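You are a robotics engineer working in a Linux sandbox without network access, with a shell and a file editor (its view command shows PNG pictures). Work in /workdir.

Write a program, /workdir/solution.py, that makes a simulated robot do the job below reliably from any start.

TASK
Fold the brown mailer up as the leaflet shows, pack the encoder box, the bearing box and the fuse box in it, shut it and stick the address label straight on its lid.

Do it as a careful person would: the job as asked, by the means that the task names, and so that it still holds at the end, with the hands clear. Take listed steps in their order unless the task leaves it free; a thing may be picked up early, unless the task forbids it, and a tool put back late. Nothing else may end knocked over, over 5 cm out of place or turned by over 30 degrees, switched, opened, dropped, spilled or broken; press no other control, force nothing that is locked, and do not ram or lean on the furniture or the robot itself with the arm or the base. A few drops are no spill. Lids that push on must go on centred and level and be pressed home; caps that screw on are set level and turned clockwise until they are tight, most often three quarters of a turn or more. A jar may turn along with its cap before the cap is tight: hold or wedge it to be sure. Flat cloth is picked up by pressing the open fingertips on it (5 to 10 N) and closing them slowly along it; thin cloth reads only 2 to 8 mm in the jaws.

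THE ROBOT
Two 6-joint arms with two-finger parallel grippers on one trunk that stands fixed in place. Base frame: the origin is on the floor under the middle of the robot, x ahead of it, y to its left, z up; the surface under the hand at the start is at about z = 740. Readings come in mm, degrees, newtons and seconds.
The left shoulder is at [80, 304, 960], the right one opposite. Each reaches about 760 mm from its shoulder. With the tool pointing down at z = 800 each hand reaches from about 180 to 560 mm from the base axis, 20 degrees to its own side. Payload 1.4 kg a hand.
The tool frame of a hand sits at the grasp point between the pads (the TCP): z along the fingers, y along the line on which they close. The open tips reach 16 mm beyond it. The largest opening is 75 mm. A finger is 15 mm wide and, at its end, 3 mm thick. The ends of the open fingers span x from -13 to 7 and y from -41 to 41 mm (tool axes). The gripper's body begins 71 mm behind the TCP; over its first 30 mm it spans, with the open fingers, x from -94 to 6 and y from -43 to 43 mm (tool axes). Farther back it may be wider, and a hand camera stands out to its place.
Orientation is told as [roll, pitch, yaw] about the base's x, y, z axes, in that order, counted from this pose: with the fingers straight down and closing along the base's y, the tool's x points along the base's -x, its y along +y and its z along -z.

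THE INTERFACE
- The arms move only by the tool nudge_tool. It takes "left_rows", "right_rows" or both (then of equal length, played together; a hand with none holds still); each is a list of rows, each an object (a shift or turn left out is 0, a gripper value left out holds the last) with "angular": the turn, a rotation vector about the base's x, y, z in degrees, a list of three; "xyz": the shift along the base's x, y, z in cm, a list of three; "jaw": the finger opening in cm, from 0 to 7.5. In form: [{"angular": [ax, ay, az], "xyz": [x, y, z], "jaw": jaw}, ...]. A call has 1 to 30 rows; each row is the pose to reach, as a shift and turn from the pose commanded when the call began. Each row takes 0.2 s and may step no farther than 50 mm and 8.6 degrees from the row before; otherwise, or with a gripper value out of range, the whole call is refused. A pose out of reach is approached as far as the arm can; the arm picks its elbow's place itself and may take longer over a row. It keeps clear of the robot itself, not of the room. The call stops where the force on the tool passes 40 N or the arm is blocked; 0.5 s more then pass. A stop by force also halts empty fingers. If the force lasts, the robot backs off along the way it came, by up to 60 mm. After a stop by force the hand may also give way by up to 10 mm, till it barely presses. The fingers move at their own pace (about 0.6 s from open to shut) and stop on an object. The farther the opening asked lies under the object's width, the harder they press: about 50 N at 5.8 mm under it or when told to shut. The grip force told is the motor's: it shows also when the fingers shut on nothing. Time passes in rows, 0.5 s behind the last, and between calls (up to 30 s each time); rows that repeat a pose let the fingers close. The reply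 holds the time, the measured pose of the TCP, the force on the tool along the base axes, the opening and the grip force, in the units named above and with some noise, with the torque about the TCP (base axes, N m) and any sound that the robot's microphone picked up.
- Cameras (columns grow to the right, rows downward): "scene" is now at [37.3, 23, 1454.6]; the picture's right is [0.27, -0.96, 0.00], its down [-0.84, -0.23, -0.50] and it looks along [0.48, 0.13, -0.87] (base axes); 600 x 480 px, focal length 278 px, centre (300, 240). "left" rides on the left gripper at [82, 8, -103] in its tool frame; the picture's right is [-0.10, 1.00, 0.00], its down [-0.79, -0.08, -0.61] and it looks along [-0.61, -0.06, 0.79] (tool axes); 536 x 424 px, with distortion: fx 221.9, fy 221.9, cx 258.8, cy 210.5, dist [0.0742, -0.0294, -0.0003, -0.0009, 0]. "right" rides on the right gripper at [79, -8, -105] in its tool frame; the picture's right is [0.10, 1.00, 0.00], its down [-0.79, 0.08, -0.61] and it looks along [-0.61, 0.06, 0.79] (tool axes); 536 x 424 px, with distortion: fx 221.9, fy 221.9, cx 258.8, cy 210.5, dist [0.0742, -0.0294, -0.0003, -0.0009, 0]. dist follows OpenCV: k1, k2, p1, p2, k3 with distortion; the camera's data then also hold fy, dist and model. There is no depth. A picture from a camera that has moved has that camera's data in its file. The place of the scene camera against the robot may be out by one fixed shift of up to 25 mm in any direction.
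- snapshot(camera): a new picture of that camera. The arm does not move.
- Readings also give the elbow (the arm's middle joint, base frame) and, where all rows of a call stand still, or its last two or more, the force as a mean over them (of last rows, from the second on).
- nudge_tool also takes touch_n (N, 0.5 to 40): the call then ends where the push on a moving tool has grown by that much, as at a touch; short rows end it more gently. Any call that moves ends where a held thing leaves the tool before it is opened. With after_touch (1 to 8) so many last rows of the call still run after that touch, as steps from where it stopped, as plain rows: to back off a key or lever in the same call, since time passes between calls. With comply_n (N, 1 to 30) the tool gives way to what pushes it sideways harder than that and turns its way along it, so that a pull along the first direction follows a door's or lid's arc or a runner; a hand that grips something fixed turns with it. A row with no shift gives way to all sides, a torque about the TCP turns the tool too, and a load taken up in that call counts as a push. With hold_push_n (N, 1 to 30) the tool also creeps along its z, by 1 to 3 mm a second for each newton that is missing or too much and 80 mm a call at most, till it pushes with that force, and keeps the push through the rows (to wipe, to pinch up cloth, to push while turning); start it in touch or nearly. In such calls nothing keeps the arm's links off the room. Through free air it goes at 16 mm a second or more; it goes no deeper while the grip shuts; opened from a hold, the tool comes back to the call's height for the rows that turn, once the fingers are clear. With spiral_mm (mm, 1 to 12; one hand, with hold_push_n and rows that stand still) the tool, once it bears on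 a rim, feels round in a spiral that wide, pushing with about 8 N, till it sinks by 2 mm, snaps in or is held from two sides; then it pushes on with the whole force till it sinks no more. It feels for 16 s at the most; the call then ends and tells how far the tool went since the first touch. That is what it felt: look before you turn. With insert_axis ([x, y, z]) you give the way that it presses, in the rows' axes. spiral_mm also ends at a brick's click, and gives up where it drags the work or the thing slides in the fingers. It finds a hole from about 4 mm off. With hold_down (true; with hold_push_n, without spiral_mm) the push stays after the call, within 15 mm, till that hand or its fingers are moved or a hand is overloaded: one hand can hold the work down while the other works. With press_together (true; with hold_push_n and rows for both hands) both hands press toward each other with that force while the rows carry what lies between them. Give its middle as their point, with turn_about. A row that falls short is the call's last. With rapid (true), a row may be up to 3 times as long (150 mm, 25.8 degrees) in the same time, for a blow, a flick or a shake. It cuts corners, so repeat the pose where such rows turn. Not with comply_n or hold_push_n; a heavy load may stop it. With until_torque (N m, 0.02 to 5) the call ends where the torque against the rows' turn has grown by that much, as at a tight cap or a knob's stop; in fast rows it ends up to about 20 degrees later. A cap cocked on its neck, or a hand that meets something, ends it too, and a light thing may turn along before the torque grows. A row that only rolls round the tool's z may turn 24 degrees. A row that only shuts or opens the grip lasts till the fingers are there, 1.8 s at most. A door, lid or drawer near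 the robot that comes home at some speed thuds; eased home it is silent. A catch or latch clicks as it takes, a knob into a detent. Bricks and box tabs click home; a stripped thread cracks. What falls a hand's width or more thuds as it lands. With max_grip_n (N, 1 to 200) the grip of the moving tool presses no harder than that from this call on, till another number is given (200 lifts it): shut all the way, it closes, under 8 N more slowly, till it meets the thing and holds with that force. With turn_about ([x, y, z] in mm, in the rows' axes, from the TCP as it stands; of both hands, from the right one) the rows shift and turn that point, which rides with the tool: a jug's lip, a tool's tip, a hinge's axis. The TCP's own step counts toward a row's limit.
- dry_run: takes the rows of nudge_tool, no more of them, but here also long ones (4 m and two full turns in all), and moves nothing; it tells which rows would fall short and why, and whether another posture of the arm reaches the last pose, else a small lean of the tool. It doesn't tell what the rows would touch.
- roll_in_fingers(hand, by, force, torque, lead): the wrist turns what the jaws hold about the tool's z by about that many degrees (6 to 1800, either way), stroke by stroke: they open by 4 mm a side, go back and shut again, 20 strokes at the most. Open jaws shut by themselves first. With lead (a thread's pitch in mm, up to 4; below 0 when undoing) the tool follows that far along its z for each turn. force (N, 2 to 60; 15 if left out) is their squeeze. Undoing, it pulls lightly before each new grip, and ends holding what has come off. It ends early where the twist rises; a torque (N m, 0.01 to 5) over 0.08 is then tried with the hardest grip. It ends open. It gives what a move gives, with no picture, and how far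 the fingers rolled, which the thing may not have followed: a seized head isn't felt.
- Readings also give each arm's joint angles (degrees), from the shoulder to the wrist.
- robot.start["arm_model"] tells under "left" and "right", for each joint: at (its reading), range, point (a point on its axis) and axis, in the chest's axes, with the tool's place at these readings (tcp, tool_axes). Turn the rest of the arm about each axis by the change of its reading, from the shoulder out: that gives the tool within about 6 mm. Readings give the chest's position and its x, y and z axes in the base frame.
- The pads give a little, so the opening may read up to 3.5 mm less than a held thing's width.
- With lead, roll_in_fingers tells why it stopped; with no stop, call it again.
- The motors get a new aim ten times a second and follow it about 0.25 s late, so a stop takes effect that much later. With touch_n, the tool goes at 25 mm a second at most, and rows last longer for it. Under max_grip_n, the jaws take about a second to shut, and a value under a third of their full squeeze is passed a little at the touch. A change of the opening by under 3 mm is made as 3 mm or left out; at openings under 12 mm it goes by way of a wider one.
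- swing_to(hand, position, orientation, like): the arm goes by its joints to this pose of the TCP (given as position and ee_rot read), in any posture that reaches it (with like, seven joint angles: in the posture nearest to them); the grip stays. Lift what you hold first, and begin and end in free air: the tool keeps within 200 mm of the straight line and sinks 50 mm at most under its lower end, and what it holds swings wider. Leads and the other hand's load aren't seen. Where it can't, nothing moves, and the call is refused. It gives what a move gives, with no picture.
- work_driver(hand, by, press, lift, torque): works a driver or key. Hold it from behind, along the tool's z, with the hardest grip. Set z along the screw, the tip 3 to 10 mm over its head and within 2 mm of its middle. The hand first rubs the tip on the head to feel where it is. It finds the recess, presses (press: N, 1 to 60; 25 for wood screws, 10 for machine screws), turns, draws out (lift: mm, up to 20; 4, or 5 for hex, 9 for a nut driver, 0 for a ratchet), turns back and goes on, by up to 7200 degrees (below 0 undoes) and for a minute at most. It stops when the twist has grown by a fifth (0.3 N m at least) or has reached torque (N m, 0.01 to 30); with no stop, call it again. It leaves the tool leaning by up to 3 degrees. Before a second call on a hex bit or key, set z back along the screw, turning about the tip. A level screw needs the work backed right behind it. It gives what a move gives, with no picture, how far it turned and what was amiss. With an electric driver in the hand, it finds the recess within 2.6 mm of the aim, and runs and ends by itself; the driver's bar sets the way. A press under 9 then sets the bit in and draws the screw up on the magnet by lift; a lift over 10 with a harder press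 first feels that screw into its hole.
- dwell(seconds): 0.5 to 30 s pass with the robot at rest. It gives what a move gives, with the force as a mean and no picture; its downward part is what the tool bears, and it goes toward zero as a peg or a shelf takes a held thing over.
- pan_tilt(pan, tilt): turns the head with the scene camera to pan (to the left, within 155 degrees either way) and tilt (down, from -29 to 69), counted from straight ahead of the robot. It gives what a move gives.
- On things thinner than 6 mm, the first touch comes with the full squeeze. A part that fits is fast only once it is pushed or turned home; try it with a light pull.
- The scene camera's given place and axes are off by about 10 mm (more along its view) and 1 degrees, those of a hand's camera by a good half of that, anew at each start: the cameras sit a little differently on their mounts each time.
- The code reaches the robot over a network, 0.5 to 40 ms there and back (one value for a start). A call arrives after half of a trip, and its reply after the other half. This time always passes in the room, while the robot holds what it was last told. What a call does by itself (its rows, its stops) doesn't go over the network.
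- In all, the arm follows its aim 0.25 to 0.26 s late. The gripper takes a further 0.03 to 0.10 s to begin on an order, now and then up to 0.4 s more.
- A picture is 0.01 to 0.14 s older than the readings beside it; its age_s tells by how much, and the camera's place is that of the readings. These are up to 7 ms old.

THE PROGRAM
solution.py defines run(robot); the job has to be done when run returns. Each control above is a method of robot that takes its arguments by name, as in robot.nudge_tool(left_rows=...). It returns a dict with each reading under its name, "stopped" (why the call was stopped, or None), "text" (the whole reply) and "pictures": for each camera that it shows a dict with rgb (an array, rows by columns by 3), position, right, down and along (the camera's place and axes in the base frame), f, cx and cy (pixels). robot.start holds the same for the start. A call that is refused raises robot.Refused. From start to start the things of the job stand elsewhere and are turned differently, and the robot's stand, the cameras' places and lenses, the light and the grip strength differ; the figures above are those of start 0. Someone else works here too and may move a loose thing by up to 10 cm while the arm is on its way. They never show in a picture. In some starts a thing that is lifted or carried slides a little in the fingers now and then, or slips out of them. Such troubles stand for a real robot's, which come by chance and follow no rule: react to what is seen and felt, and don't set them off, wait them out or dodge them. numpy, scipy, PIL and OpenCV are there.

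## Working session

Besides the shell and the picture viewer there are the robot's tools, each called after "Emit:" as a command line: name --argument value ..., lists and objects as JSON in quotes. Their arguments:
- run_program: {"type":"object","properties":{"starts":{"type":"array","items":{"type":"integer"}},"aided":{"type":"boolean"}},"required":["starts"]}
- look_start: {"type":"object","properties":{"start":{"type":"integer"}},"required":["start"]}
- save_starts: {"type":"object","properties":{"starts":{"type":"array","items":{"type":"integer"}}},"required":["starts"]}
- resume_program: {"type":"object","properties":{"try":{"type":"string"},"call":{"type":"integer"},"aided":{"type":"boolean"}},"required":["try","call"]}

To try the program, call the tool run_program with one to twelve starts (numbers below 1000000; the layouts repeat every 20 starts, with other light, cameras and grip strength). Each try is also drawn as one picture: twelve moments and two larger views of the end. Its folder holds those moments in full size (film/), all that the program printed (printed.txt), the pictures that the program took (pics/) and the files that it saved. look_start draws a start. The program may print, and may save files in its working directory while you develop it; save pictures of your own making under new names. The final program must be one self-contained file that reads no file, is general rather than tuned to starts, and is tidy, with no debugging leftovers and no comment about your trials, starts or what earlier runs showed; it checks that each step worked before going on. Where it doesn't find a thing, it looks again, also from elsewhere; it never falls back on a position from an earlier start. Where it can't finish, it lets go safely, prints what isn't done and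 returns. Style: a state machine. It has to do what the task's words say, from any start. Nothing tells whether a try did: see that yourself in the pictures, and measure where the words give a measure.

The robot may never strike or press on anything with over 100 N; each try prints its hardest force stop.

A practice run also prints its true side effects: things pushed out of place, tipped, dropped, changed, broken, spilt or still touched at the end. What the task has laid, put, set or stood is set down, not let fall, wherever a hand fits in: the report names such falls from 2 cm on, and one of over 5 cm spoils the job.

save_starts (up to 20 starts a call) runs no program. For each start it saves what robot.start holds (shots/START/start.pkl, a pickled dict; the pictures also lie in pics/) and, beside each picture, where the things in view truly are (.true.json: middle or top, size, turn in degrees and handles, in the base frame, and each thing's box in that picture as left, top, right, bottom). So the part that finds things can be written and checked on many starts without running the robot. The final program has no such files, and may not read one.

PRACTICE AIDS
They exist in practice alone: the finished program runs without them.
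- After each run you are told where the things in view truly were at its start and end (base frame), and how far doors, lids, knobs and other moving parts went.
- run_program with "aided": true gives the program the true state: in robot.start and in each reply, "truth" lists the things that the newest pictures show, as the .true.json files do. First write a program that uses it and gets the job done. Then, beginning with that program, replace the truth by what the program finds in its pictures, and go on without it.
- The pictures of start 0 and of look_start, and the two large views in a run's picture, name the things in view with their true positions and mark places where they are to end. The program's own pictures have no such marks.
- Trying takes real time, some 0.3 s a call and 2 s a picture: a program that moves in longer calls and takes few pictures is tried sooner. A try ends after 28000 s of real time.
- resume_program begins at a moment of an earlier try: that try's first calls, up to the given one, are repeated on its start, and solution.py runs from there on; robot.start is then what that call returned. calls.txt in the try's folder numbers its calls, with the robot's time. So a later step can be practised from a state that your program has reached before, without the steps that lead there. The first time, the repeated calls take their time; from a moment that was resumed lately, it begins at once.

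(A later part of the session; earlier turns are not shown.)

```bash
cd /workdir && cat expbase.py | cut -c1-260 | head -300
```

```text
TIP=np.array([1.,0,16])
def hand(M,at,along,cam,ref=TIP):
    R=M.R@tool_axes(along,cam); return Pose(M(at)-R@ref,R)
def quick_cal(rig,blank):
    park={a:Pose([330,-a.link.sign*330,930],from_rpy([0,-10,0])) for a in rig.arms.values()}
    rig.play({a:line(a.goal,park[a]) for a in park}); S=[]
    for a in park:
        s=-a.link.sign
        for yaw,tx,ty,d in ((0,0,0,290),(-45,0,-25,230),(-100,15,0,290),(-90,-30,-15,200),(-20,-35,0,230),(30,0,-15,260),(0,-10,10,190)):
            R=turn([tx*s,ty,0])@turn(Z*s*yaw)@FINGERS_DOWN
            cam=blank.pose([0,30,0])-R@unit([-.3,0,.95])*d; P=Pose(cam-R@[82,0,-103],R)
            P.p[2]=max(P.p[2],815)
            while a.margin(P)<4: P=Pose(P.p+unit(a.link.root-P.p)*[3,3,0],turn(np.cross(P.R[:,2],unit((P.p-a.link.root)*[1,1,0])))@P.R)
            rig.go(a,P,settle=2); v=rig.look(a); v.doubt=np.array([12.]*3+[4.]*3); S.append(Sighting(a,v,blank))
        rig.go(a,park[a],settle=0)
        a.cast=float(np.median([x.view.cast for x in S if x.arm is a]))
    print([x.agreeing for x in S])
    B,e=calibrate(list(park),[x for x in S if x.agreeing>70],blank); print('cal',B.place,e)
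    for a in park: print(a.errors)
    return B
def to_truth(rig,B,M):
    """re-gauges the calibration so that the blank lies where the truth says"""
    G=M*B.pose.inv()
    for a in rig.arms.values():
        T=G*a.root(a.errors); a.errors[9:12]=rotvec(T.R); a.errors[6:9]=T(a.link.root)-a.link.root; a.goal=a.pose
def show(rig,tag,M=None,cam=None):
    o=rig.robot.snapshot(camera=cam) if cam else rig.robot.last
    s=f'[{rig.robot.n}] {tag}: '
    for a in rig.arms.values():
        if a.pose.p[2]<900 and not getattr(a,'holding',0):
            P=a.pose; e=P.minus(a.goal); s+=f'{a.side[0]} tip{M.inv()(P(getattr(a,"ref",TIP)))} e{e[:3]@M.R} F{a.force@M.R} w{a.width:.0f} | '
    print(s+angles(o))

def touch(rig,arm,P,depth=7):
    """P: pose at which the tip should just touch. returns height error"""
    rig.play({arm:line(arm.goal,P.shifted(Z*6))+line(P.shifted(Z*6),P.shifted(-Z*depth),mm=5)},settle=1)
    dz=arm.pose.p[2]-P.p[2]
    if dz<-depth+4: rig.go(arm,P.shifted(-Z*(depth+6)),mm=4,settle=1); dz=arm.pose.p[2]-P.p[2]
    return dz+.3

def resume(robot):
    n,obj=restore(robot); robot=Counting(robot,n); obj[0].robot=robot; obj[0].take(robot.start)
    for a in obj[0].arms.values():
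        if not hasattr(a,'heading'): a.heading=np.zeros(6)
    return (robot,)+tuple(obj)

def fpose(M,at,out,tilt,cam,w,finger=1):
    """pose with the inner (finger=1) or outer (-1) pad's tip at `at`; tilt>0 leans the hand's top inward"""
    out=np.array(out,float); al=out*sind(tilt)-Z*cosd(tilt); y=tool_axes(al,cam)[:,1]
    inward=-out*cosd(tilt)-Z*sind(tilt)
    ref=TIP+Y*(w/2)*finger*np.sign(y@inward)
    return hand(M,at,al,cam,ref),ref
LOG=[]
_send=Rig.send
def _logged(self,rows,options):
    ok=_send(self,rows,options)
    if ok:
        for a in rows[0]: LOG.append((a.side,a.link.inverse(a.command),a.q.copy(),a.force.copy(),np.array(self.reply[a.side+'_ft_torque']),a.heading.copy(),a.goal.p.copy()))
        pickle.dump(LOG,open('log.pkl','wb'))
    return ok
Rig.send=_logged
def straddle(rig,arm,M,at,out,cam,T,w0=75,W=20,G=9):
    W=-Z*W; at=np.array(at,float)
    def P(at,t,w):
        p,arm.ref=fpose(M,at,out,t,cam,w); return p
    def tip():
        P(at,0,arm.width); return M.inv()(arm.pose(arm.ref))
    rig.play({arm:line(arm.goal,P(at+Z*30,0,w0),jaw=w0)},settle=2)
    rig.go(arm,P(at-Z*6,0,w0),mm=5,settle=1); at=tip(); rig.play({arm:[Step(P(at,0,w0),push=W*k) for k in (.4,.7,.7)]})
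    rig.play({arm:[Step(arm.goal,jaw=0,push=W*.7)]*3},settle=4,max_grip_n=G)
    w=arm.width; p=tip(); show(rig,'squeezed',M)
    rig.play({arm:[Step(P(p,t,w),push=W) for t in np.linspace(3,T,int(T/3.3))]},settle=1); show(rig,'tilt',M)
    rig.play({arm:[Step(P(p,T,w),jaw=min(75,w+10),push=W*.3)]*2+line(P(p,T,w),P(p+Z*45,T*.7,w),mm=15)},max_grip_n=200)
    arm.ref=TIP

def press(rig,arm,H,N=20,jaw=70,**k):
    rig.play({arm:line(arm.goal,H.shifted(Z*30),jaw=jaw)+line(H.shifted(Z*30),H.shifted(-Z*6),mm=9)+[Step(H.shifted(-Z*3),push=-Z*N)]},settle=1,**k)
def e2(a): return np.array([-cosd(a),sind(a)])
def chainP(t1,t2,r): return 73*e2(t1)+7*e2(t1+t2/2)+r*e2(t1+t2)
def retreat(rig,arm,d=90,**k):
    rig.go(arm,arm.goal.shifted(-arm.goal.R[:,2]*d),**k)
def crease(length,a): return 0.04*length*min(a,15)*(a>0)
def follow(rig,paths,rows=4,most=8,tag=None,M=None,keep=False,**k):
    n=max(map(len,paths.values()))
    for a in paths:
        if not keep: a.load=np.zeros(3)
    for first in range(0,n,rows):
        part={a:[Step(s.pose,s.jaw,a.load+s.push) for s in st[min(first,len(st)-1):first+rows]] for a,st in paths.items()}
        if not rig.play(part,settle=1,**k): return False
        for a in paths:
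            q=a.joints_for(a.goal); give=np.degrees(a.link.jacobian(q).T/STIFFNESS[:,None])
            a.load=a.load+0.7*np.linalg.lstsq(np.r_[give,0.1*np.eye(3)],np.r_[q-a.q,0,0,0],rcond=None)[0]
            a.load*=min(1,most/max(np.linalg.norm(a.load),1e-6))
        if tag: show(rig,f'{tag}{first+rows} load{list(paths)[0].load@M.R}',M)
    return True

PARK=lambda a:Pose([330,-a.link.sign*330,930],from_rpy([0,-10,0]))
def now(rig,place=None):
    """the mailer as it truly is"""
    o=rig.robot.last; t=truth(o); A=getattr(rig,'A',np.zeros(len(PANELS))); P=getattr(rig,'P',None)
    if 'brown mailer' in t: m=t['brown mailer']; P=[m['centre'][0],m['centre'][1],m['yaw']]
    for n,k in TRUE.items():
        if k in t: A[INDEX[n]]=t[k]['now']
    rig.A,rig.P=A,P; return Mailer(P,A)
TRUE={('wall',-1):'front wall',('wall',1):'back wall','lid':'lid','tuck':'tuck flap'}
for s_,n_ in((-1,'left'),(1,'right')): TRUE.update({('outer',s_):n_+' outer wall',('top',s_):n_+' wall top',('inner',s_):n_+' inner wall',('ear',s_,-1):n_+' front ear',('ear',s_,1):n_+' back ear',('wing',s_):n_+' lid wing'})
class Flap:
    def __init__(s,rig,arm,M,hinge,out,L,length,cam,jaw=60):
        s.rig,s.arm,s.M,s.hinge,s.out,s.L,s.length,s.cam,s.jaw=rig,arm,M,np.array(hinge,float),np.array(out,float),L,length,cam,jaw
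    def P(s,r,a,z=0,t=4,inw=0):
        p,s.arm.ref=fpose(s.M,s.hinge+r*(s.out*cosd(a)+Z*sind(a))+Z*z-s.out*inw,s.out,-t,s.cam,s.jaw,-1); return p
    def W(s,a,f,n): return s.M.R@(-s.out*(f*cosd(a)+n*sind(a))+Z*(n*cosd(a)-f*sind(a)))
    def crack(s,top=45,F=6):
        rig,arm,P,W,L,M=s.rig,s.arm,s.P,s.W,s.L,s.M; z0=-2.7
        rig.play({arm:line(arm.goal,P(L+5,0,50),jaw=s.jaw)+line(P(L+5,0,50),P(L+5,0,10),mm=20)},settle=1)
        rig.play({arm:line(arm.goal,P(L+5,0,z0),mm=5)+[Step(P(L+5,0,z0),push=W(0,0,-4))]},settle=1); show(rig,'down',M)
        rig.play({arm:[Step(P(L+2,0,z0),push=W(0,F*.5,-4)),Step(P(L,0,z0),push=W(0,F,-3)),Step(P(L,0,z0),push=W(0,F,-2)),Step(P(L,0,z0),push=W(0,F,-1))]},settle=1); show(rig,'edge',M)
        inw=np.clip((M.inv()(arm.pose(arm.ref))-s.hinge)@-s.out+L,-3,6)
        arc=lambda a:Step(P(L,a,z0*cosd(a),inw=inw),push=W(a,F,crease(s.length,a)/L))
        A=np.linspace(4,top,12)
        for i in (0,6): rig.play({arm:[arc(a) for a in A[i:i+6]]},settle=1); show(rig,f'lift{A[i+5]:.0f}',M)
        a=top*.6
        rig.play({arm:[Step(P(L,a,z0,inw=inw),push=W(a,F/3,0)),Step(P(L+10,a*.7,z0,inw=inw))]},settle=1); show(rig,'off',M)
    def raise_(s,a0,top,t=18,deep=12):
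        rig,arm,P,W,L,M=s.rig,s.arm,s.P,s.W,s.L,s.M
        d=min(deep,L*sind(a0)-1.5-0)
        def arc(a):
            k=np.interp(a+t,[80,105],[0,1])
            edge=P(L,a,-d*cosd(t)-1.5,t,inw=d*sind(t)-1.5*sind(a)); face=P(L-deep,a,-1.5*cosd(a),t,inw=-1.5*sind(a))
            return Step(edge.toward(face,k),push=W(a,2*(1-k),crease(s.length,a)/(L-deep*k)))
        S=arc(a0).pose
        rig.play({arm:line(arm.goal,S.shifted(M.R@s.out*9),mm=10,jaw=s.jaw)+line(S.shifted(M.R@s.out*9),S,mm=4)},settle=1); show(rig,'under',M)
        follow(rig,{arm:[arc(a) for a in np.linspace(a0+3,top,int((top-a0)/6))]},rows=5,tag='raise',M=M)

def pinch_wall(rig,arm,M,s,e,f0,t0,t1,a=26,h=35,grip=20):
    """e: -1 front, +1 back; tilt>0: hand's top toward the robot"""
    def P(phi,du=0):
        t=t0+e*(phi-f0)
        c=np.array([s*(85+du),e*(46.5+h*cosd(phi)-a*sind(phi)),-1.5+h*sind(phi)+a*cosd(phi)]); arm.ref=np.array([-1.,0,9])
        return hand(M,c,[0,sind(t),-cosd(t)],-Y,arm.ref)
    S=P(f0); top=f0+abs(t1-t0); A=P(f0,6); A=A.shifted(-A.R[:,2]*55)
    rig.play({arm:line(arm.goal,A,jaw=50)+line(A,P(f0,4),mm=15)+[Step(S)]},settle=1); show(rig,'over ear',M)
    rig.play({arm:[Step(S,jaw=0)]},settle=4,max_grip_n=grip); show(rig,'pinched',M)
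    follow(rig,{arm:[Step(P(f)) for f in np.linspace(f0+4,top,12)]},rows=6,tag='wall',M=M)
    rig.play({arm:[Step(arm.goal,jaw=30)]*3+line(arm.goal,arm.goal.shifted(-arm.goal.R[:,2]*60),mm=20)},settle=1,max_grip_n=200); show(rig,'free',M)
def curl(rig,arm,M,s,start,key,r=44):
    def step(t1,t2,t,w,share):
        a=t1+t2; b=max(a,96-t); p=chainP(t1,t2,71.4)-(71.4-r)*e2(b)-3*np.array([sind(b),cosd(b)]); n1=np.array([sind(t1),cosd(t1)])
        w=float(np.clip(w*(1-share)+share*((p@n1+1.5)/sind(t1+t)-1.5),0,75))
        P,arm.ref=fpose(M,[s*(88.2-p[0]),0,max(p[1]-1.5,2)],s*X,-t,-Y,w+3); return Step(P,jaw=w)
    key=np.array([(*start,key[0][2],0,0)]+key,float); S=step(*key[0]).pose; A=S.shifted(M.R@[s*30,0,2])
    rig.play({arm:line(arm.goal,A.shifted(Z*70+M.R@[s*20,0,0]),jaw=0)+line(A.shifted(Z*70+M.R@[s*20,0,0]),A,mm=25)+line(A,S,mm=10)},settle=1); show(rig,'behind',M)
    for k0,k1 in zip(key,key[1:]):
        rig.play({arm:[step(*(k0+(k1-k0)*x)) for x in np.arange(1,6)/5]},settle=1); show(rig,f'curl{k1}',M)

class Plane:
    """2-D work across a crease: x inward from the hinge, z up from it"""
    def __init__(s,rig,arm,M,hinge,out,cam=-Y):
        s.rig,s.arm,s.M,s.hinge,s.out,s.cam=rig,arm,M,np.array([hinge[0],hinge[1],-1.5]),np.array(out,float),cam
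    def P(s,xz,t,w):
        p,s.arm.ref=fpose(s.M,s.hinge-s.out*xz[0]+Z*xz[1],s.out,-t,s.cam,w,-1); return p
    def W(s,f): return s.M.R@(-s.out*f[0]+Z*f[1])
    def tip(s):
        p=s.M.inv()(s.arm.pose(s.arm.ref))-s.hinge; return np.array([-p@s.out,p[2]])
    def lift(s,L,length,top,w=60,F=6,deep=14,tilt=18,t0=4):
        rig,arm,P,W,M=s.rig,s.arm,s.P,s.W,s.M; n=lambda a:e2(a+90); z0=-1.2
        at=lambda r,z:P((-r,z),t0,w)
        rig.play({arm:line(arm.goal,at(L+14,95),jaw=w)+line(at(L+14,95),at(L+5,12),mm=25)},settle=1)
        rig.play({arm:line(arm.goal,at(L+5,z0),mm=5)+[Step(at(L+5,z0),push=W((0,-4)))]},settle=1); show(rig,'down',M)
        rig.play({arm:[Step(at(L+2,z0),push=W((F*.5,-4)))]+[Step(at(L,z0),push=W((F,-k))) for k in (3,2,1)]},settle=1); show(rig,'edge',M)
        L=L-np.clip(s.tip()[0]+L,-3,6)
        def arc(a):
            k=np.interp(a,[55,95],[0,1]); t=np.interp(a,[30,80],[t0,tilt])
            return Step(P(e2(a)*(L-deep*k)+n(a)*(z0-.3*k),t,w),push=W(-e2(a)*F*(1-k)+n(a)*crease(length,a)/(L-deep*k)))
        A=np.r_[np.arange(4,min(top,40),4.),np.linspace(40,top,int((top-40)/6)+1)]
        for i in range(0,len(A),6): rig.play({arm:[arc(a) for a in A[i:i+6]]},settle=1); show(rig,f'lift{A[i:i+6][-1]:.0f}',M)
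        return arc
    def close(s,t1,t2,r=50):
        rig,arm,P,W,M=s.rig,s.arm,s.P,s.W,s.M
        def st(a,t,d,w,gap=0):
            # the outer pad touches the wall's top corner, tip d past it
            c=73*e2(a)-1.5*e2(a+90); f=np.array([sind(t),-cosd(t)]); y=np.array([cosd(t),sind(t)])
            return Step(P(c+f*d-y*gap,t,w),jaw=w)
        t=min(45,90-t1)
        S=st(t1,t,-45,60,5).pose
        rig.play({arm:line(arm.goal,S.shifted(Z*40),jaw=60)+line(S.shifted(Z*40),S,mm=20)},settle=1); show(rig,'ready',M)
        keys=np.array([(t1,t,-45,60,5),(t1,t,12,60,4),(t1+10,min(45,80-t1),18,60,0),(65,27,25,58,0),(90,2,32,56,0),(90,1,45,36,0),(90,0,52,12,0)],float)
        for k0,k1 in zip(keys,keys[1:]):
            rig.play({arm:[st(*(k0+(k1-k0)*x)) for x in np.arange(1,6)/5]},settle=1); show(rig,f'close{k1}',M)
        if r==0: return st
        rig.play({arm:[Step(arm.goal,jaw=0)]},settle=3,max_grip_n=30); show(rig,'pinch',M,arm.side)
        rig.play({arm:[Step(arm.goal,jaw=30)]*2},settle=1,max_grip_n=200); show(rig,'open',M)
        rig.go(arm,arm.goal.shifted(Z*90),mm=20,settle=1); show(rig,'free',M,arm.side)
    def grab(s,L,w,F=6,t0=4,high=95):
        rig,arm,P,W,M=s.rig,s.arm,s.P,s.W,s.M; z0=-1.2
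        at=lambda r,z:P((-r,z),t0,w)
        rig.play({arm:line(arm.goal,at(L+14,high),jaw=w)+line(at(L+14,high),at(L+7,12),mm=25)},settle=1)
        rig.play({arm:line(arm.goal,at(L+7,z0),mm=5)+[Step(at(L+7,z0),push=W((0,-4)))]},settle=1); show(rig,'down',M)
        rig.play({arm:[Step(at(L+4,z0),push=W((F*.4,-3))),Step(at(L+1,z0),push=W((F*.7,-3)))]+[Step(at(L,z0),push=W((F,-k))) for k in (3,2,1)]},settle=1); show(rig,'edge',M)
        return np.clip(s.tip()[0]+L,-3,6)
    def curl(s,keys,w=45):
        rig,arm,P,W,M=s.rig,s.arm,s.P,s.W,s.M; n=lambda a:e2(a+90)
        inw=s.grab(151.3,w)
        def st(t1,t2,deep,t,F):
            a=t1+t2
            return Step(P(73*e2(t1)+(78.3-deep-inw)*e2(a)-1.3*n(a),t,w),push=W(-e2(a)*F+n(a)*min(a/25,1)*.7))
        keys=np.array([(0,0,0,4,6)]+keys,float)
        for k0,k1 in zip(keys,keys[1:]):
            rig.play({arm:[st(*(k0+(k1-k0)*x)) for x in np.arange(1,6)/5]},settle=1); show(rig,f'curl{k1}',M)
    def crack(s,L,length,top,w=45,F=6):
        rig,arm,P,W,M=s.rig,s.arm,s.P,s.W,s.M; n=lambda a:e2(a+90)
        L=L-s.grab(L,w)
        arc=lambda a:Step(P(e2(a)*L-n(a)*1.2,4,w),push=W(-e2(a)*F+n(a)*crease(length,a)/L))
        rig.play({arm:[arc(a) for a in np.linspace(4,top,int(top/4))]},settle=1); show(rig,f'lift{top}',M)
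        a=top*.6
        rig.play({arm:[Step(P(e2(a)*L-n(a)*1.2,4,w),push=W(-e2(a)*F/3)),Step(P(e2(a*.7)*(L+10),4,w)),Step(P(e2(a*.7)*(L+25),4,w))]},settle=1); show(rig,'off',M)
    def sweep(s,keys,approach=True):
        """closed fingers: (angle, radius, tilt) of the tip behind a flap"""
        rig,arm,P,W,M=s.rig,s.arm,s.P,s.W,s.M; n=lambda a:e2(a+90)
        st=lambda a,r,t:Step(P(np.maximum(e2(a)*r-n(a)*4.5,[-999,2.5]),t,0),jaw=0)
        keys=np.array(keys,float); S=st(*keys[0]).pose
        if approach: rig.play({arm:line(arm.goal,S.shifted(Z*25),jaw=0)+line(S.shifted(Z*25),S,mm=10)},settle=1); show(rig,'behind',M)
        for k0,k1 in zip(keys,keys[1:]):
            rig.play({arm:[st(*(k0+(k1-k0)*x)) for x in np.arange(1,6)/5]},settle=1); show(rig,f'sweep{k1}',M)
def hold(rig,arm,M,u,v,lean,back=0,N=20,jaw=0,high=100):
    """presses with the closed tips; lean: top toward the arm's own side; back: top toward the robot"""
    R=M.R@turn(Y*lean*arm.link.sign)@turn(X*back)@tool_axes(-Z,-Y); H=Pose(M([u,v,0])-R@TIP,R)
    if getattr(arm,'holding',0): rig.play({arm:[Step(arm.pose)]+line(arm.pose,arm.pose.shifted(Z*high))})
    print('hold margin',round(arm.margin(H),1)); arm.holding=0; arm.ref=TIP
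    rig.play({arm:line(arm.goal,H.shifted(Z*high),jaw=jaw)+line(H.shifted(Z*high),H.shifted(Z*20))+line(H.shifted(Z*20),H.shifted(-Z*4),mm=8)+[Step(H.shifted(-Z*3),push=-Z*N)]},settle=1)
    show(rig,'hold',M); arm.holding=1
def curl2(s,keys,d,w=45,F=1.5):
    rig,arm,P,W,M=s.rig,s.arm,s.P,s.W,s.M; n=lambda a:e2(a+90)
    inw=s.grab(151.3,w,F=4,high=25)
    def st(t1,t2,deep,t,F):
        a=t1+t2; k=np.interp(a,[60,95],[0,1])
        c=73*e2(t1)+(78.3-inw-deep*k)*e2(a)-1.5*n(a)+d*(1-k)*np.array([sind(t),-cosd(t)])
        return Step(P(np.maximum(c,[-999,-1.2]),t,w),push=W(-e2(a)*F+n(a)*min(a/25,1)*.7))
    keys=np.array([(0,4,0,4,4)]+keys,float)
    for k0,k1 in zip(keys,keys[1:]):
        rig.play({arm:[st(*(k0+(k1-k0)*x)) for x in np.arange(1,5)/4]},settle=1); show(rig,f'curl{k1}',M)
def vclose(s,t1,t2,r=48,end=12):
    rig,arm,P,W,M=s.rig,s.arm,s.P,s.W,s.M
    def st(a,t,d,w,gap=0):
        c=73*e2(a)-1.5*e2(a+90); f=np.array([sind(t),-cosd(t)]); y=np.array([cosd(t),sind(t)])
        return Step(P(c+f*d-y*gap,t,w),jaw=w)
    t=45; w=54
    # the inner tip swings in on an arc about the top hinge
    def arc(b):
        d=r*sind(b-90-t); gap=w-r*cosd(b-90-t); return (t1,t,d,w,gap)
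    b0=t1+t2-25
    S=st(*arc(b0)).pose
    rig.play({arm:line(arm.goal,S.shifted(Z*60+M.R@s.out*15),jaw=w)+line(S.shifted(Z*60+M.R@s.out*15),S,mm=20)},settle=1); show(rig,'ready',M)
    keys=np.array([arc(b0),arc((b0+148)/2),arc(148),(t1+10,45,20,w,0),(65,27,25,56,0),(90,2,32,56,0),(90,1,45,36,0),(90,0,52,end,0)],float)
    for k0,k1 in zip(keys,keys[1:]):
        rig.play({arm:[st(*(k0+(k1-k0)*x)) for x in np.arange(1,6)/5]},settle=1); show(rig,f'close{k1}',M)
    return st
def unhold(rig,arm,high=70):
    rig.play({arm:[Step(arm.pose)]+line(arm.pose,arm.pose.shifted(Z*high))}); arm.holding=0
def spin(rig,arm,m,to,N=10,yaw0=0,at=(0,0)):
    G=Pose([*at,0],turn(Z*yaw0))*Pose(-tool_axes(-Z,-Y)@TIP,tool_axes(-Z,-Y)); H=m.pose*G; arm.ref=TIP
    rig.play({arm:line(arm.goal,H.shifted(Z*60),jaw=75)+line(H.shifted(Z*60),H.shifted(Z*15))+line(H.shifted(Z*15),H.shifted(-Z*2),mm=6)+[Step(H.shifted(-Z*2),push=-Z*N)]},settle=1); show(rig,'on',m.pose)
    T=flat_pose(to[0],to[1],743,to[2]); d=T.minus(m.pose)
    n=int(max(abs(d[5])/5,np.linalg.norm(d[:3])/12))+1
    print('margins',[round(arm.margin(m.pose.nudged(d*k)*G)) for k in (0,.5,1)])
    steps=[Step((m.pose.nudged(d*(k+1)/n)*G).shifted(-Z*2),push=-Z*N+d[:3]/max(np.linalg.norm(d[:3]),30)*N*.4) for k in range(n)]
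    for i in range(0,n,7): rig.play({arm:steps[i:i+7]},settle=1); show(rig,'spin',T); print('   hand yaw',round((arm.pose*G.inv()).yaw,1))
    unhold(rig,arm); show(rig,'off',T)
def pivot_wall(rig,arm,M,s,e,f0,top,t0,t1,a=30,h=45,grip=8,deep=4):
    """e: -1 front, +1 back; tilt>0: hand's top toward the robot"""
    def P(phi,du=0):
        t=np.interp(phi,[f0,top],[t0,t1])
        c=np.array([s*(85+du),e*(46.5+h*cosd(phi)-a*sind(phi)),-1.5+h*sind(phi)+a*cosd(phi)]); arm.ref=np.array([1.,0,16-deep])
        return hand(M,c,[0,sind(t),-cosd(t)],-Y,arm.ref)
    S=P(f0); A=P(f0,10); A=A.shifted(-A.R[:,2]*45)
    print('margins',[round(arm.margin(P(x))) for x in (f0,top/2,top)])
    rig.play({arm:line(arm.goal,A,jaw=50)+line(A,P(f0,6),mm=15)+[Step(S)]},settle=1); show(rig,'over ear',M)
    rig.play({arm:[Step(S,jaw=0)]},settle=5,max_grip_n=grip); show(rig,'pinched',M); print(arm.squeeze)
    r=np.hypot(a,h); b=np.degrees(np.arctan2(a,h))
    W=lambda f:M.R@np.array([0,-e*sind(f+b),cosd(f+b)])*min(f/15,1)*140/r
    follow(rig,{arm:[Step(P(f),push=W(f)) for f in np.linspace(f0+4,top,20)]},rows=4,tag='wall',M=M,most=5)
    rig.play({arm:[Step(arm.pose)]*2+[Step(arm.pose,jaw=30)]*2+line(arm.pose,arm.pose.shifted(-arm.pose.R[:,2]*60),mm=20)},settle=1,max_grip_n=200); show(rig,'free',M)
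DEEP=cv2.distanceTransform((PANEL_MAP>=0).astype('u1'),cv2.DIST_L2,5)/2
def depth(p): i=np.clip((np.asarray(p)[...,:2]+300)*2,0,1199).astype(int); return DEEP[i[...,1],i[...,0]]
def upright(arm,p,lean=10,back=8):
    R=turn(X*lean*arm.link.sign)@turn(-Y*back)@FINGERS_DOWN; return Pose(p-R@TIP,R)
def drag(rig,m,to,N=7):
    T=flat_pose(to[0],to[1],743,to[2]); d=T.minus(m.pose); n=int(max(abs(d[5])/5,np.linalg.norm(d[:3])/14))+1
    way=[m.pose.nudged(d*k/n) for k in range(n+1)]
    g=np.array([(u,v,0) for u in range(-230,231,10) for v in range(-110,271,10)],float); g=g[depth(g)>16]
    mid=way[n//2]; c=mid([0,25,0]); pts={}
    for a in (rig.left,rig.right):
        want=c+Y*-a.link.sign*125; want[0]=np.clip(want[0],330,430)
        pts[a]=g[np.argmin(np.linalg.norm(mid(g)-want,axis=1))]; a.ref=TIP
    tr={a:[upright(a,w(pts[a])) for w in way] for a in pts}
    print('drag',list(pts.values()),[round(min(a.margin(p) for p in tr[a])) for a in tr])
    rig.play({a:line(a.goal,t[0].shifted(Z*70),jaw=0) for a,t in tr.items()})
    rig.play({a:line(a.goal,t[0].shifted(Z*12))+line(t[0].shifted(Z*12),t[0].shifted(-Z*2),mm=6)+[Step(t[0].shifted(-Z*2),push=-Z*N)] for a,t in tr.items()},settle=1)
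    rig.play({a:[Step(q.shifted(-Z*2),push=-Z*N+unit(q.p-p.p)*N*.5) for p,q in zip(t,t[1:])] for a,t in tr.items()},settle=1); show(rig,'dragged',T)
    rig.play({a:[Step(a.pose,push=-Z*N)]*2+[Step(a.pose)]+line(a.pose,a.pose.shifted(Z*70)) for a in tr}); show(rig,'off',T)
```

```bash
cd /workdir && cat expbase.py | cut -c1-260 | tail -n +301; cat exp.py; cat vt.py
```

```text
def holdw(rig,arm,p,lean,back=0,N=20,high=70,side=0):
    if getattr(arm,'holding',0): unhold(rig,arm,high)
    H=upright(arm,p,lean,back); arm.ref=TIP; print('hold margin',round(arm.margin(H),1))
    rig.play({arm:line(arm.goal,H.shifted(Z*high),jaw=0)+line(H.shifted(Z*high),H.shifted(Z*20))+line(H.shifted(Z*20),H.shifted(-Z*3),mm=8)+[Step(H.shifted(-Z*3),push=-Z*N*k) for k in (.5,1)]},settle=1)
    show(rig,'hold',now(rig).pose); arm.holding=1
def scoop(s,L,length,keys,F=4,t0=10,high=40,rows=5,w=0):
    """closed fingers. keys: (angle, overlap past the edge, depth down the face, tilt, preload)"""
    rig,arm,W,M=s.rig,s.arm,s.W,s.M; n=lambda a:e2(a+90)
    def P(xz,t):
        p,arm.ref=fpose(M,s.hinge-s.out*xz[0]+Z*xz[1],s.out,-t,s.cam,6 if w==0 else w,1 if w==0 else -1); return p
    z0=-1.5+(6 if w==0 else 3)*sind(t0); at=lambda r,z=z0-.5:P((-r,z),t0)
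    rig.play({arm:line(arm.goal,at(L+14,high),jaw=w)+line(at(L+14,high),at(L+7,12),mm=25)},settle=1)
    rig.play({arm:line(arm.goal,at(L+7),mm=5)+[Step(at(L+7),push=W((0,-4)))]},settle=1); show(rig,'down',M)
    rig.play({arm:[Step(at(L+4),push=W((F*.4,-3))),Step(at(L+1),push=W((F*.7,-3)))]+[Step(at(L),push=W((F,-k))) for k in (3,2,1)]},settle=1); show(rig,'edge',M)
    L=L-np.clip(s.tip()[0]+L,-3,6)
    def st(a,d,deep,t,F):
        c=(L-deep)*e2(a)-1.5*n(a)+d*np.array([sind(t),-cosd(t)])
        return Step(P(np.maximum(c,[-999,z0-.5]),t),push=W(-e2(a)*F+n(a)*crease(length,a)/(L-deep)))
    keys=np.array([(0,0,0,t0,F)]+keys,float)
    for k0,k1 in zip(keys,keys[1:]):
        if not rig.play({arm:[st(*(k0+(k1-k0)*x)) for x in np.arange(1,rows+1)/rows]},settle=1): raise SystemExit
        show(rig,f'scoop{k1}',M)
    return st
_play=Rig.play
def _guarded(self,paths,settle=0,**k):
    for a,st in paths.items():
        m=min(a.margin(s.pose) for s in st)
        if m<1.5: print('OUT OF REACH',a.side,round(m,1),st[-1].pose.p); raise SystemExit
    if not _play(self,paths,settle,**k) and not getattr(self,'soft',0): raise SystemExit
    return True
Rig.play=_guarded
def run(robot):
    try: main(robot)
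    except SystemExit: print('aborted')
def strad(rig,arm,M,edge,out,cam,T,gap=5,W=22,G=8,t0=-2.6,back=True):
    """edge: (u,v) of the flap's edge; the outer pad lands gap outside it"""
    out=np.array(out,float); at=np.array([*edge,0.])-out*(75-gap); W=-Z*W
    def P(at,t,w):
        p,arm.ref=fpose(M,at,out,t,cam,w); return p
    def tip():
        P(at,0,arm.width); return M.inv()(arm.pose(arm.ref))
    def sh(tag): show(rig,f'{tag} sq{arm.squeeze:.1f} w{arm.width:.1f} tilt{np.degrees(np.arcsin((M.R@out)@arm.pose.R[:,2])):.1f}',M)
    rig.play({arm:line(arm.goal,P(at+Z*45,t0,75),jaw=75)+line(P(at+Z*45,t0,75),P(at+Z*12,t0,75),mm=20)},settle=1)
    rig.play({arm:line(arm.goal,P(at,t0,75),mm=5)+[Step(P(at,t0,75),push=W*k) for k in (.3,.5)]},settle=1); sh('down')
    rig.play({arm:[Step(arm.goal,jaw=75-gap-5,push=W*.5)]*2},settle=2,max_grip_n=G); sh('met')
    w=arm.width; p=tip(); p[2]=0
    rig.play({arm:[Step(P(p,t0,w),push=W),Step(P(p,t0+1.5,w),push=W),Step(P(p,t0+3,w),jaw=w-9,push=W)]},settle=2); sh('firm')
    A=np.linspace(3,T,12)
    for i in (0,4,8): rig.play({arm:[Step(P(p,t,w),push=W) for t in A[i:i+4]]},settle=1); sh(f'tilt{A[i+3]:.0f}')
    w=arm.width; w2=min(75,w+7)
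    rig.play({arm:[Step(P(p,T,w),push=W*.4),Step(P(p+Z,T,w2),jaw=w2,push=W*.1),Step(P(p+Z*4,T,w2))]+line(P(p+Z*4,T,w2),P(p+Z*45+out*5,T*.7,w2),mm=15)},max_grip_n=200); sh('off')
    arm.ref=TIP
def strad(rig,arm,M,edge,out,cam,T,w0=75,W=22,G=8):
    """edge: (u,v) of the flap's edge. The outer pad is slid up to it first."""
    out=np.array(out,float); E=np.array([*edge,-3.]); W=-Z*W; t0=-2.3
    def P(at,t,w,f=1):
        p,arm.ref=fpose(M,at,out,t,cam,w,f); return p
    def tip():
        P(E,0,arm.width); return M.inv()(arm.pose(arm.ref))
    def sh(tag): show(rig,f'{tag} sq{arm.squeeze:.1f} w{arm.width:.1f} tilt{np.degrees(np.arcsin((M.R@out)@arm.pose.R[:,2])):.1f}',M)
    O=lambda d,z=0,t=-7:P(E+out*d+Z*z,t,w0,-1); inw=-M.R@out
    rig.play({arm:line(arm.goal,O(8,45),jaw=w0)+line(O(8,45),O(8,12),mm=20)},settle=1)
    rig.play({arm:line(arm.goal,O(8),mm=5)+[Step(O(8),push=-Z*3)]+[Step(O(d),push=-Z*2.5+inw*2.5) for d in (4,0,-3,-4)]},settle=1); sh('slid')
    d=(M.inv()(arm.pose(arm.ref))-E)@out
    rig.play({arm:[Step(O(d,0,t),push=W*k) for t,k in((-5,.15),(-3,.2),(t0,.35),(t0,.5))]},settle=1); sh('down')
    p=tip(); p[2]=0
    rig.play({arm:[Step(P(p,t0,w0),jaw=w0-4,push=W*.7),Step(P(p,t0+1,w0-1),push=W),Step(P(p,t0+2,w0-1),push=W),Step(P(p,t0+3,w0-2),jaw=w0-11,push=W)]},settle=2,max_grip_n=G); sh('firm')
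    w=arm.width; p=tip(); p[2]=0
    A=np.linspace(3,T,12)
    for i in (0,6): rig.play({arm:[Step(P(p,t,w),push=W) for t in A[i:i+6]]},settle=1); sh(f'tilt{A[i+5]:.0f}')
    w=arm.width; w2=min(75,w+3.5)
    rig.play({arm:[Step(P(p,T,w),push=W*.35)]})
    rig.play({arm:[Step(P(p,T,w),push=W*.2,jaw=w2),Step(P(p+Z*2,T,w2)),Step(P(p+Z*6+out*2,T,w2))]+line(P(p+Z*6+out*2,T,w2),P(p+Z*45+out*8,T*.7,w2),mm=15)},max_grip_n=200); sh('off')
    arm.ref=TIP
def holdw(rig,arm,p,lean,back=0,N=20,high=70,jaw=0,yaw=0):
    if getattr(arm,'holding',0): unhold(rig,arm,high)
    R=turn(X*lean*arm.link.sign)@turn(-Y*back)@turn(Z*yaw)@FINGERS_DOWN; H=Pose(p-R@TIP,R); arm.ref=TIP
    rig.play({arm:line(arm.goal,H.shifted(Z*high),jaw=jaw)+line(H.shifted(Z*high),H.shifted(Z*20))+line(H.shifted(Z*20),H.shifted(-Z*3),mm=8)+[Step(H.shifted(-Z*3),push=-Z*N*k) for k in (.5,1)]},settle=1)
    show(rig,'hold',now(rig).pose); arm.holding=1
BOXES={'encoder box':(85,52),'bearing box':(75,48),'fuse box':(65,42)}
def above(arm,p,yaw,lean=0):
    az=np.degrees(np.arctan2(*(p-arm.link.root)[1::-1])); yaw=az+wrap(yaw-az,180)
    R=turn(Z*yaw)@FINGERS_DOWN; P=Pose(p-R@TIP,R); way=unit((p-arm.link.root)*[1,1,0])
    for t in range(0,41,2):
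        Rt=turn(np.cross(way,Z)*t)@R; P=Pose(p-Rt@TIP,Rt)
        if min(arm.margin(P),arm.margin(P.shifted(Z*60)))>3: break
    return P
def pick(rig,arm,name):
    t=truth(rig.robot.snapshot(camera='scene'))[name]; P=above(arm,np.array([*t['centre'][:2],743.]),t['yaw'])
    rig.play({arm:line(arm.goal,P.shifted(Z*60),jaw=75)+line(P.shifted(Z*60),P,mm=15)},settle=1)
    rig.play({arm:[Step(P,jaw=BOXES[name][1]+6)]*2}); rig.play({arm:[Step(P,jaw=0)]},settle=4,max_grip_n=15); print('picked',name,arm.width,arm.squeeze)
    rig.go(arm,P.shifted(Z*60),mm=20); return P
def put(rig,arm,P):
    rig.play({arm:line(arm.goal,P.shifted(Z*50))+line(P.shifted(Z*50),P.shifted(-Z*2),mm=12)},settle=1)
    rig.play({arm:[Step(P,jaw=min(75,arm.width+15))]*2+line(P,P.shifted(Z*60),mm=20)},max_grip_n=200)

def swing_test(rig,arm):
    P=arm.link.forward(arm.q).shifted(Z*15)
    rpy=Rotation.from_matrix(P.R@FINGERS_DOWN).as_euler('xyz',degrees=True)
    rig.take(rig.robot.swing_to(hand=arm.side,position=P.p.tolist(),orientation=rpy.tolist())); print(rig.reply['text'][:300])
    arm.command=P; print('after swing',arm.link.forward(arm.q).minus(P))
    m=arm.link.inverse(P); rig.resync(arm); print('resync says',arm.link.inverse(arm.command)-(m+2.5*np.array([0.5, -0.8, 1, -1, 1, 1])))
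def sweep(s,keys,mom=100,approach=True,rows=5):
    """closed fingers: (angle, radius, tilt) of the tip behind a flap"""
    rig,arm,P,W,M=s.rig,s.arm,s.P,s.W,s.M; n=lambda a:e2(a+90)
    st=lambda a,r,t,f=0:Step(P(np.maximum(e2(a)*r-n(a)*4.5,[-999,2.5]),t,0),jaw=0,push=W(n(a)*f*mom/r))
    keys=np.array(keys,float); S=st(*keys[0]).pose
    if approach: rig.play({arm:line(arm.goal,S.shifted(Z*25),jaw=0)+line(S.shifted(Z*25),S,mm=10)},settle=1); show(rig,'behind',M)
    for k0,k1 in zip(keys,keys[1:]):
        rig.play({arm:[st(*(k0+(k1-k0)*x),f=(k1[0]>k0[0])*1.2) for x in np.arange(1,rows+1)/rows]},settle=1); show(rig,f'sweep{k1}',M)
def carry(rig,arm,to,u=-25,z=38):
    m=now(rig); M=m.pose; F=m[('wall',-1)]; v=-46.5-(z+12)/np.tan(np.radians(max(F,45))); arm.ref=TIP
    H=hand(M,[u,v,z],-Z,-X)
    rig.play({arm:line(arm.goal,H.shifted(Z*65),jaw=62)+line(H.shifted(Z*65),H,mm=20)},settle=1)
    rig.play({arm:[Step(H.shifted(M.R@[0,(-46.5-v)*k/6,12*k/6]),jaw=62-62*k/6) for k in range(1,7)]},settle=2,max_grip_n=200); show(rig,'pinched',M)
    q=M.inv()(arm.pose(TIP)); H=hand(M,q+Z*2,-Z,-X)
    M2=M.shifted(M.R@[0,q[1]+46.5,0]); G=M2.inv()*H; T=flat_pose(to[0],to[1],743,to[2]); d=T.minus(M2); n=int(max(abs(d[5])/6,np.linalg.norm(d[:3])/20))+1
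    rig.play({arm:[Step(M2.nudged(d*(k+1)/n)*G) for k in range(n)]},settle=1); show(rig,'carried',T)
    H=arm.goal; rig.play({arm:[Step(H,jaw=j) for j in (12,25,40,62)]+line(H,H.shifted(Z*65),mm=20)}); show(rig,'off',T)
def lean_axes(M,out,back,yaw=0):
    """top toward mailer +u by out, toward the front by back; camera toward the front"""
    return M.R@turn(X*back)@turn(Y*out)@turn(Z*yaw)@tool_axes(-Z,-Y)
def holdm(rig,arm,M,u,v,out,back=0,N=22,high=90,jaw=0):
    if getattr(arm,'holding',0): unhold(rig,arm,high)
    R=lean_axes(M,out,back); H=Pose(M([u,v,0])-R@TIP,R); arm.ref=TIP
    rig.play({arm:line(arm.goal,H.shifted(Z*high),jaw=jaw)+line(H.shifted(Z*high),H.shifted(Z*20))+line(H.shifted(Z*20),H.shifted(-Z*3),mm=8)+[Step(H.shifted(-Z*3),push=-Z*N*k) for k in (.5,1)]},settle=1)
    show(rig,'hold',M); arm.holding=1
def ear(rig,arm,s,e,lean,back,top=115,a=33,h=42,give=22):
    m=now(rig); M=m.pose; f0=m[('wall',e)]; R=lean_axes(M,s*lean,back); arm.ref=TIP
    def st(psi,gap=0,a=a,f=1):
        k=np.clip(psi/15,0,1)*f; mm=m.bent({('wall',e):f0+give*k*max(cosd(psi),0),('ear',s,e):psi}); F=mm.frame(('ear',s,e)); n=F.R[:,2]
        half=8*abs(n@R[:,0])+3*abs(n@R[:,1])
        return Step(Pose(F([s*(85+a),e*(46.5+h),-3-half-gap])-R@TIP,R),jaw=0,push=n*1.5*k)
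    S=st(0,7).pose; A=S.shifted(M.R@[s*40,0,12])
    rig.play({arm:line(arm.goal,A.shifted(Z*60),jaw=0)+line(A.shifted(Z*60),A,mm=25)+line(A,S,mm=15)},settle=1); show(rig,'behind',M)
    for p0,p1 in((0,40),(40,80),(80,top)):
        rig.play({arm:[st(p) for p in np.linspace(p0,p1,6)[1:]]},settle=1); show(rig,f'ear{p1}',M)
    B=st(55,4,f=0).pose
    rig.play({arm:[st(p,f=0) for p in np.linspace(top,60,4)[1:]]+line(B,B.shifted(M.R@[s*30,0,15]),mm=15)},settle=1); show(rig,'off',M)
from scipy.spatial import ConvexHull
_g=np.array([(u,v,-1.5) for u in np.arange(-243,244,4.) for v in np.arange(-119,276,4.)]); _o=PANEL_MAP[((_g[:,1]+300)*2).astype(int),((_g[:,0]+300)*2).astype(int)]
SKIN,SKIN_PANEL=np.vstack([_g[_o>=0],RIM]),np.r_[_o[_o>=0],RIM_PANEL]
_H={}
def hulls(w):
    w=round(w)
    if w not in _H: _H[w]=[ConvexHull(p).equations for p in hand_parts(w)]
    return _H[w]
PARTS=['f-','f+','body','wrist','cam']
def clear(pose,w,m,skip=()):
    """nearest (gap, part, panel) and the lowest point of body"""
    keep=~np.isin(SKIN_PANEL,[INDEX[k] for k in skip]); q=pose.inv()(m.locate(SKIN[keep],SKIN_PANEL[keep]))
    D=np.array([(q@h[:,:3].T+h[:,3]).max(1) for h in hulls(w)])-1.5; i,j=np.unravel_index(D.argmin(),D.shape)
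    low=min(pose(p)[:,2].min() for p in hand_parts(w)[2:])-740
    return f'{D[i,j]:.0f} {PARTS[i]} {PANELS[SKIN_PANEL[keep][j]].name} low{low:.0f}'
def earpose(m,s,e,psi,out,back,yaw,a,h,give=20,gap=0,f=1):
    R=lean_axes(m.pose,s*out,back,-s*yaw); k=np.clip(psi/15,0,1)*f
    mm=m.bent({('wall',e):m[('wall',e)]+give*k*max(cosd(psi),0),('ear',s,e):psi}); F=mm.frame(('ear',s,e)); n=F.R[:,2]
    half=8*abs(n@R[:,0])+3*abs(n@R[:,1])
    return Step(Pose(F([s*(85+a),e*(46.5+h),-3-half-gap])-R@TIP,R),jaw=0,push=n*1.5*k),mm
def ear2(rig,arm,s,e,keys,a=33,h=42,give=20):
    """keys: (psi,out,back,yaw)"""
    m=now(rig); M=m.pose; arm.ref=TIP; keys=np.array(keys,float)
    st=lambda k,gap=0,f=1:earpose(m,s,e,*k,a,h,give,gap,f)[0]
    S=st(keys[0],7).pose; A=S.shifted(M.R@[s*40,0,12])
    rig.play({arm:line(arm.goal,A.shifted(Z*60),jaw=0)+line(A.shifted(Z*60),A,mm=25)+line(A,S,mm=15)},settle=1); show(rig,'behind',M)
    for k0,k1 in zip(keys,keys[1:]):
        rig.play({arm:[st(k0+(k1-k0)*x) for x in np.arange(1,6)/5]},settle=1); show(rig,f'ear{k1[0]:.0f}',M)
    at=lambda p:np.array([np.interp(p,keys[:,0],c) for c in keys.T])
    B=st(at(55),4,0).pose
    rig.play({arm:[st(at(p),f=0) for p in np.linspace(keys[-1,0],60,4)[1:]]+line(B,B.shifted(M.R@[s*30,0,15]),mm=15)},settle=1); show(rig,'off',M)
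def push_chain(s,keys,r=55,rows=4):
    """closed fingers behind the inner wall; keys (t1,t2,tilt,r)"""
    rig,arm,P,W,M=s.rig,s.arm,s.P,s.W,s.M; n=lambda a:e2(a+90)
    st=lambda t1,t2,t,r,f=0:Step(P(np.maximum(chainP(t1,t2,r)-n(t1+t2)*4.5,[-999,2.5]),t,0),jaw=0,push=W(n(t1+t2)*f*1.3))
    keys=np.array(keys,float); S=st(*keys[0]).pose
    rig.play({arm:line(arm.goal,S.shifted(Z*25),jaw=0)+line(S.shifted(Z*25),S,mm=10)},settle=1); show(rig,'behind',M)
    for k0,k1 in zip(keys,keys[1:]):
        rig.play({arm:[st(*(k0+(k1-k0)*x),f=(k1[:2].sum()>k0[:2].sum())) for x in np.arange(1,rows+1)/rows]},settle=1); show(rig,f'chain{k1}',M)
def wallhand(M,s,u,v,z,w,pitch,tilt=0):
    """outer pad's tip at (s*u,v,z); pitch>0: top toward the lid; tilt>0: top outward"""
    R=M.R@turn(-X*pitch)@turn(Y*s*tilt)@tool_axes(-Z,-Y); ref=TIP+Y*(w/2)*np.sign(R[:,1]@(M.R@X)*s)
    return Pose(M([s*u,v,z])-R@ref,R),ref
def tab(rig,s=-1):
    m=now(rig); a=[m[(k,s)] for k in('outer','top','inner')]; p=m.pose.inv()(m.frame(('inner',s))([s*239.4,0,-1.5]))
    return f'ang{np.array(a)} end u{abs(p[0]):.1f} z{p[2]:.1f}'
def push3(s,keys,rows=4,approach=True):
    """closed fingers behind the inner wall; keys (Lo,Lt,Li,r,tilt)"""
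    rig,arm,P,W,M=s.rig,s.arm,s.P,s.W,s.M; n=lambda a:e2(a+90)
    def st(o,t,i,r,tilt,f=0):
        a=o+t+i; p=73*e2(o)+7*e2(o+t)+r*e2(a)-n(a)*(1.5+3*abs(sind(a+90-(180+tilt-90)))*0+3*abs(cosd(a-90+tilt)))
        return Step(P(np.maximum(p,[-999,2.5]),tilt,0),jaw=0,push=W(n(a)*f*50/r))
    keys=np.array(keys,float); S=st(*keys[0]).pose
    if approach: rig.play({arm:line(arm.goal,S.shifted(Z*25),jaw=0)+line(S.shifted(Z*25),S,mm=10)},settle=1); show(rig,'behind',M)
    for k0,k1 in zip(keys,keys[1:]):
        rig.play({arm:[st(*(k0+(k1-k0)*x),f=(k1[:3].sum()>k0[:3].sum())) for x in np.arange(1,rows+1)/rows]},settle=1); show(rig,f'chain{k1}',M)
def vclose2(pl,t1,t2,deep=(32,58,64),r=52,w=54):
    rig,L,M=pl.rig,pl.arm,pl.M; t=45
    def st(a,t,d,w,gap=0):
        c=73*e2(a)-1.5*e2(a+90); f=np.array([sind(t),-cosd(t)]); y=np.array([cosd(t),sind(t)])
        return Step(pl.P(c+f*d-y*gap,t,w),jaw=w)
    def sh(t): show(rig,f'{t} sq{L.squeeze:.0f} w{L.width:.1f} {tab(rig,int(np.sign(pl.out[0])))}',M)
    arc=lambda b:(t1,t,r*sind(b-90-t),w,w-r*cosd(b-90-t)); b0=min(t1+t2-25,120)
    S=st(*arc(b0)).pose
    rig.play({L:line(L.goal,S.shifted(Z*60+M.R@pl.out*15),jaw=w)+line(S.shifted(Z*60+M.R@pl.out*15),S,mm=20)},settle=1); sh('ready')
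    keys=np.array([arc(b0),arc((b0+148)/2),arc(148),(t1+10,45,20,w,0),(65,27,25,56,0),(90,2,deep[0],56,0),(90,1,deep[1],38,0),(90,0,deep[2],30,0)],float)
    for k0,k1 in zip(keys,keys[1:]):
        rig.play({L:[st(*(k0+(k1-k0)*x)) for x in np.arange(1,5)/4]},settle=1); sh(f'close{k1}')
    rig.soft=1
    rig.play({L:[st(90,0,deep[2],w) for w in (25,20,15)]+[Step(st(90,0,deep[2],10).pose,jaw=0)]},settle=3); sh('pinch')
    rig.play({L:[Step(L.goal,jaw=0)]},settle=3); sh('pinch')
    rig.play({L:[Step(L.goal,jaw=13)]},settle=2); sh('ease')
    rig.play({L:[Step(L.goal,jaw=0)]},settle=3); sh('pinch')
    rig.play({L:[Step(L.goal,jaw=30)]*2},settle=1); sh('open')
    rig.go(L,L.goal.shifted(Z*95),mm=20,settle=1); sh('off')
def poke(m,name,angle,at,R,gap=0,f=0):
    """closed tips on the outer face of a panel bent to angle"""
    F=m.bent({name:angle}).frame(name); n=F.R[:,2]; half=8*abs(n@R[:,0])+3*abs(n@R[:,1])
    return Step(Pose(F([at[0],at[1],-3-half-gap])-R@TIP,R),jaw=0,push=n*f)
def main(robot):
    robot,rig,*M=resume(robot); L,R=rig.left,rig.right
    m=now(rig); M=m.pose; L.ref=TIP
    Rr=lean_axes(M,-15,35)
    P=lambda a,gap=0,f=0:poke(m,('wall',-1),a,(-55,-46.5-58),Rr,gap,f)
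    S=P(42,8).pose; A=S.shifted(M.R@[0,-25,15])
    rig.play({L:line(L.goal,A.shifted(Z*60),jaw=0)+line(A.shifted(Z*60),A)+line(A,S,mm=15)},settle=1); show(rig,'behind',M)
    for a0,a1,f in((42,65,2),(65,80,3),(80,88,4),(88,94,6),(94,98,7)):
        rig.play({L:[P(a,0,f) for a in np.linspace(a0,a1,4)[1:]]},settle=1); show(rig,f'F{a1} '+tab(rig),M)
    rig.play({L:[P(a) for a in (88,80,70,60,50)]},settle=1); show(rig,'off',M)
    rig.go(L,L.goal.shifted(Z*80+Y*100)); show(rig,'off',M,'scene')
    save((rig,M),rig,'front')
from solution import *
import json,time,sys
def lv(f):
    f=f.replace('.png','').replace('.json',''); d=json.load(open(f+'.json')); d['rgb']=cv2.imread(f+'.png')[...,::-1].copy(); return View(d)
def last(k=-1): return sorted(glob.glob('/workdir/runs/*'))[k]
def sheet(ims,cols,out='v/a.png',scale=1):
    h=max(i.shape[0] for i in ims); w=max(i.shape[1] for i in ims)
    ims=[np.pad(i,((0,h-i.shape[0]),(0,w-i.shape[1]),(0,0))) for i in ims]
    while len(ims)%cols: ims.append(ims[0]*0)
    S=np.vstack([np.hstack(ims[i:i+cols]) for i in range(0,len(ims),cols)])
    cv2.imwrite(out,cv2.resize(S,None,fx=scale,fy=scale,interpolation=cv2.INTER_AREA if scale<1 else cv2.INTER_CUBIC)[...,::-1])
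def gam(i,g=.7): return (255*(i/255.)**g).astype('u1')
def pic(f,crop=(130,90,470,360)):
    im=gam(cv2.imread(f)[...,::-1])
    if 'scene' in f: im=cv2.resize(im[crop[1]:crop[3],crop[0]:crop[2]],(536,424),interpolation=cv2.INTER_CUBIC)
    else: im=im[::-1,::-1]
    im=np.ascontiguousarray(im); cv2.putText(im,os.path.basename(f)[:-4],(4,416),0,.55,(255,255,0),2); return im
if __name__=='__main__':
    # vt.py run from to [cols] [scale]
    a=sys.argv; d=last() if a[1]=='.' else glob.glob(f'/workdir/runs/{a[1]}*')[0]
    fs=[f for f in sorted(glob.glob(d+'/pics/*.png'),key=lambda f:int(os.path.basename(f).split('_')[0])) if int(a[2])<=int(os.path.basename(f).split('_')[0])<=int(a[3])]
    print(len(fs)); sheet([pic(f) for f in fs],int(a[4]) if len(a)>4 else 3,scale=float(a[5]) if len(a)>5 else .8)
def tru(s):
    o={}
    for c in('left','right','scene'):
        d=json.load(open(f'/workdir/shots/{s}/pics/000_{c}.true.json')); o.update({t['name']:t for t in d['things']})
    return o
```

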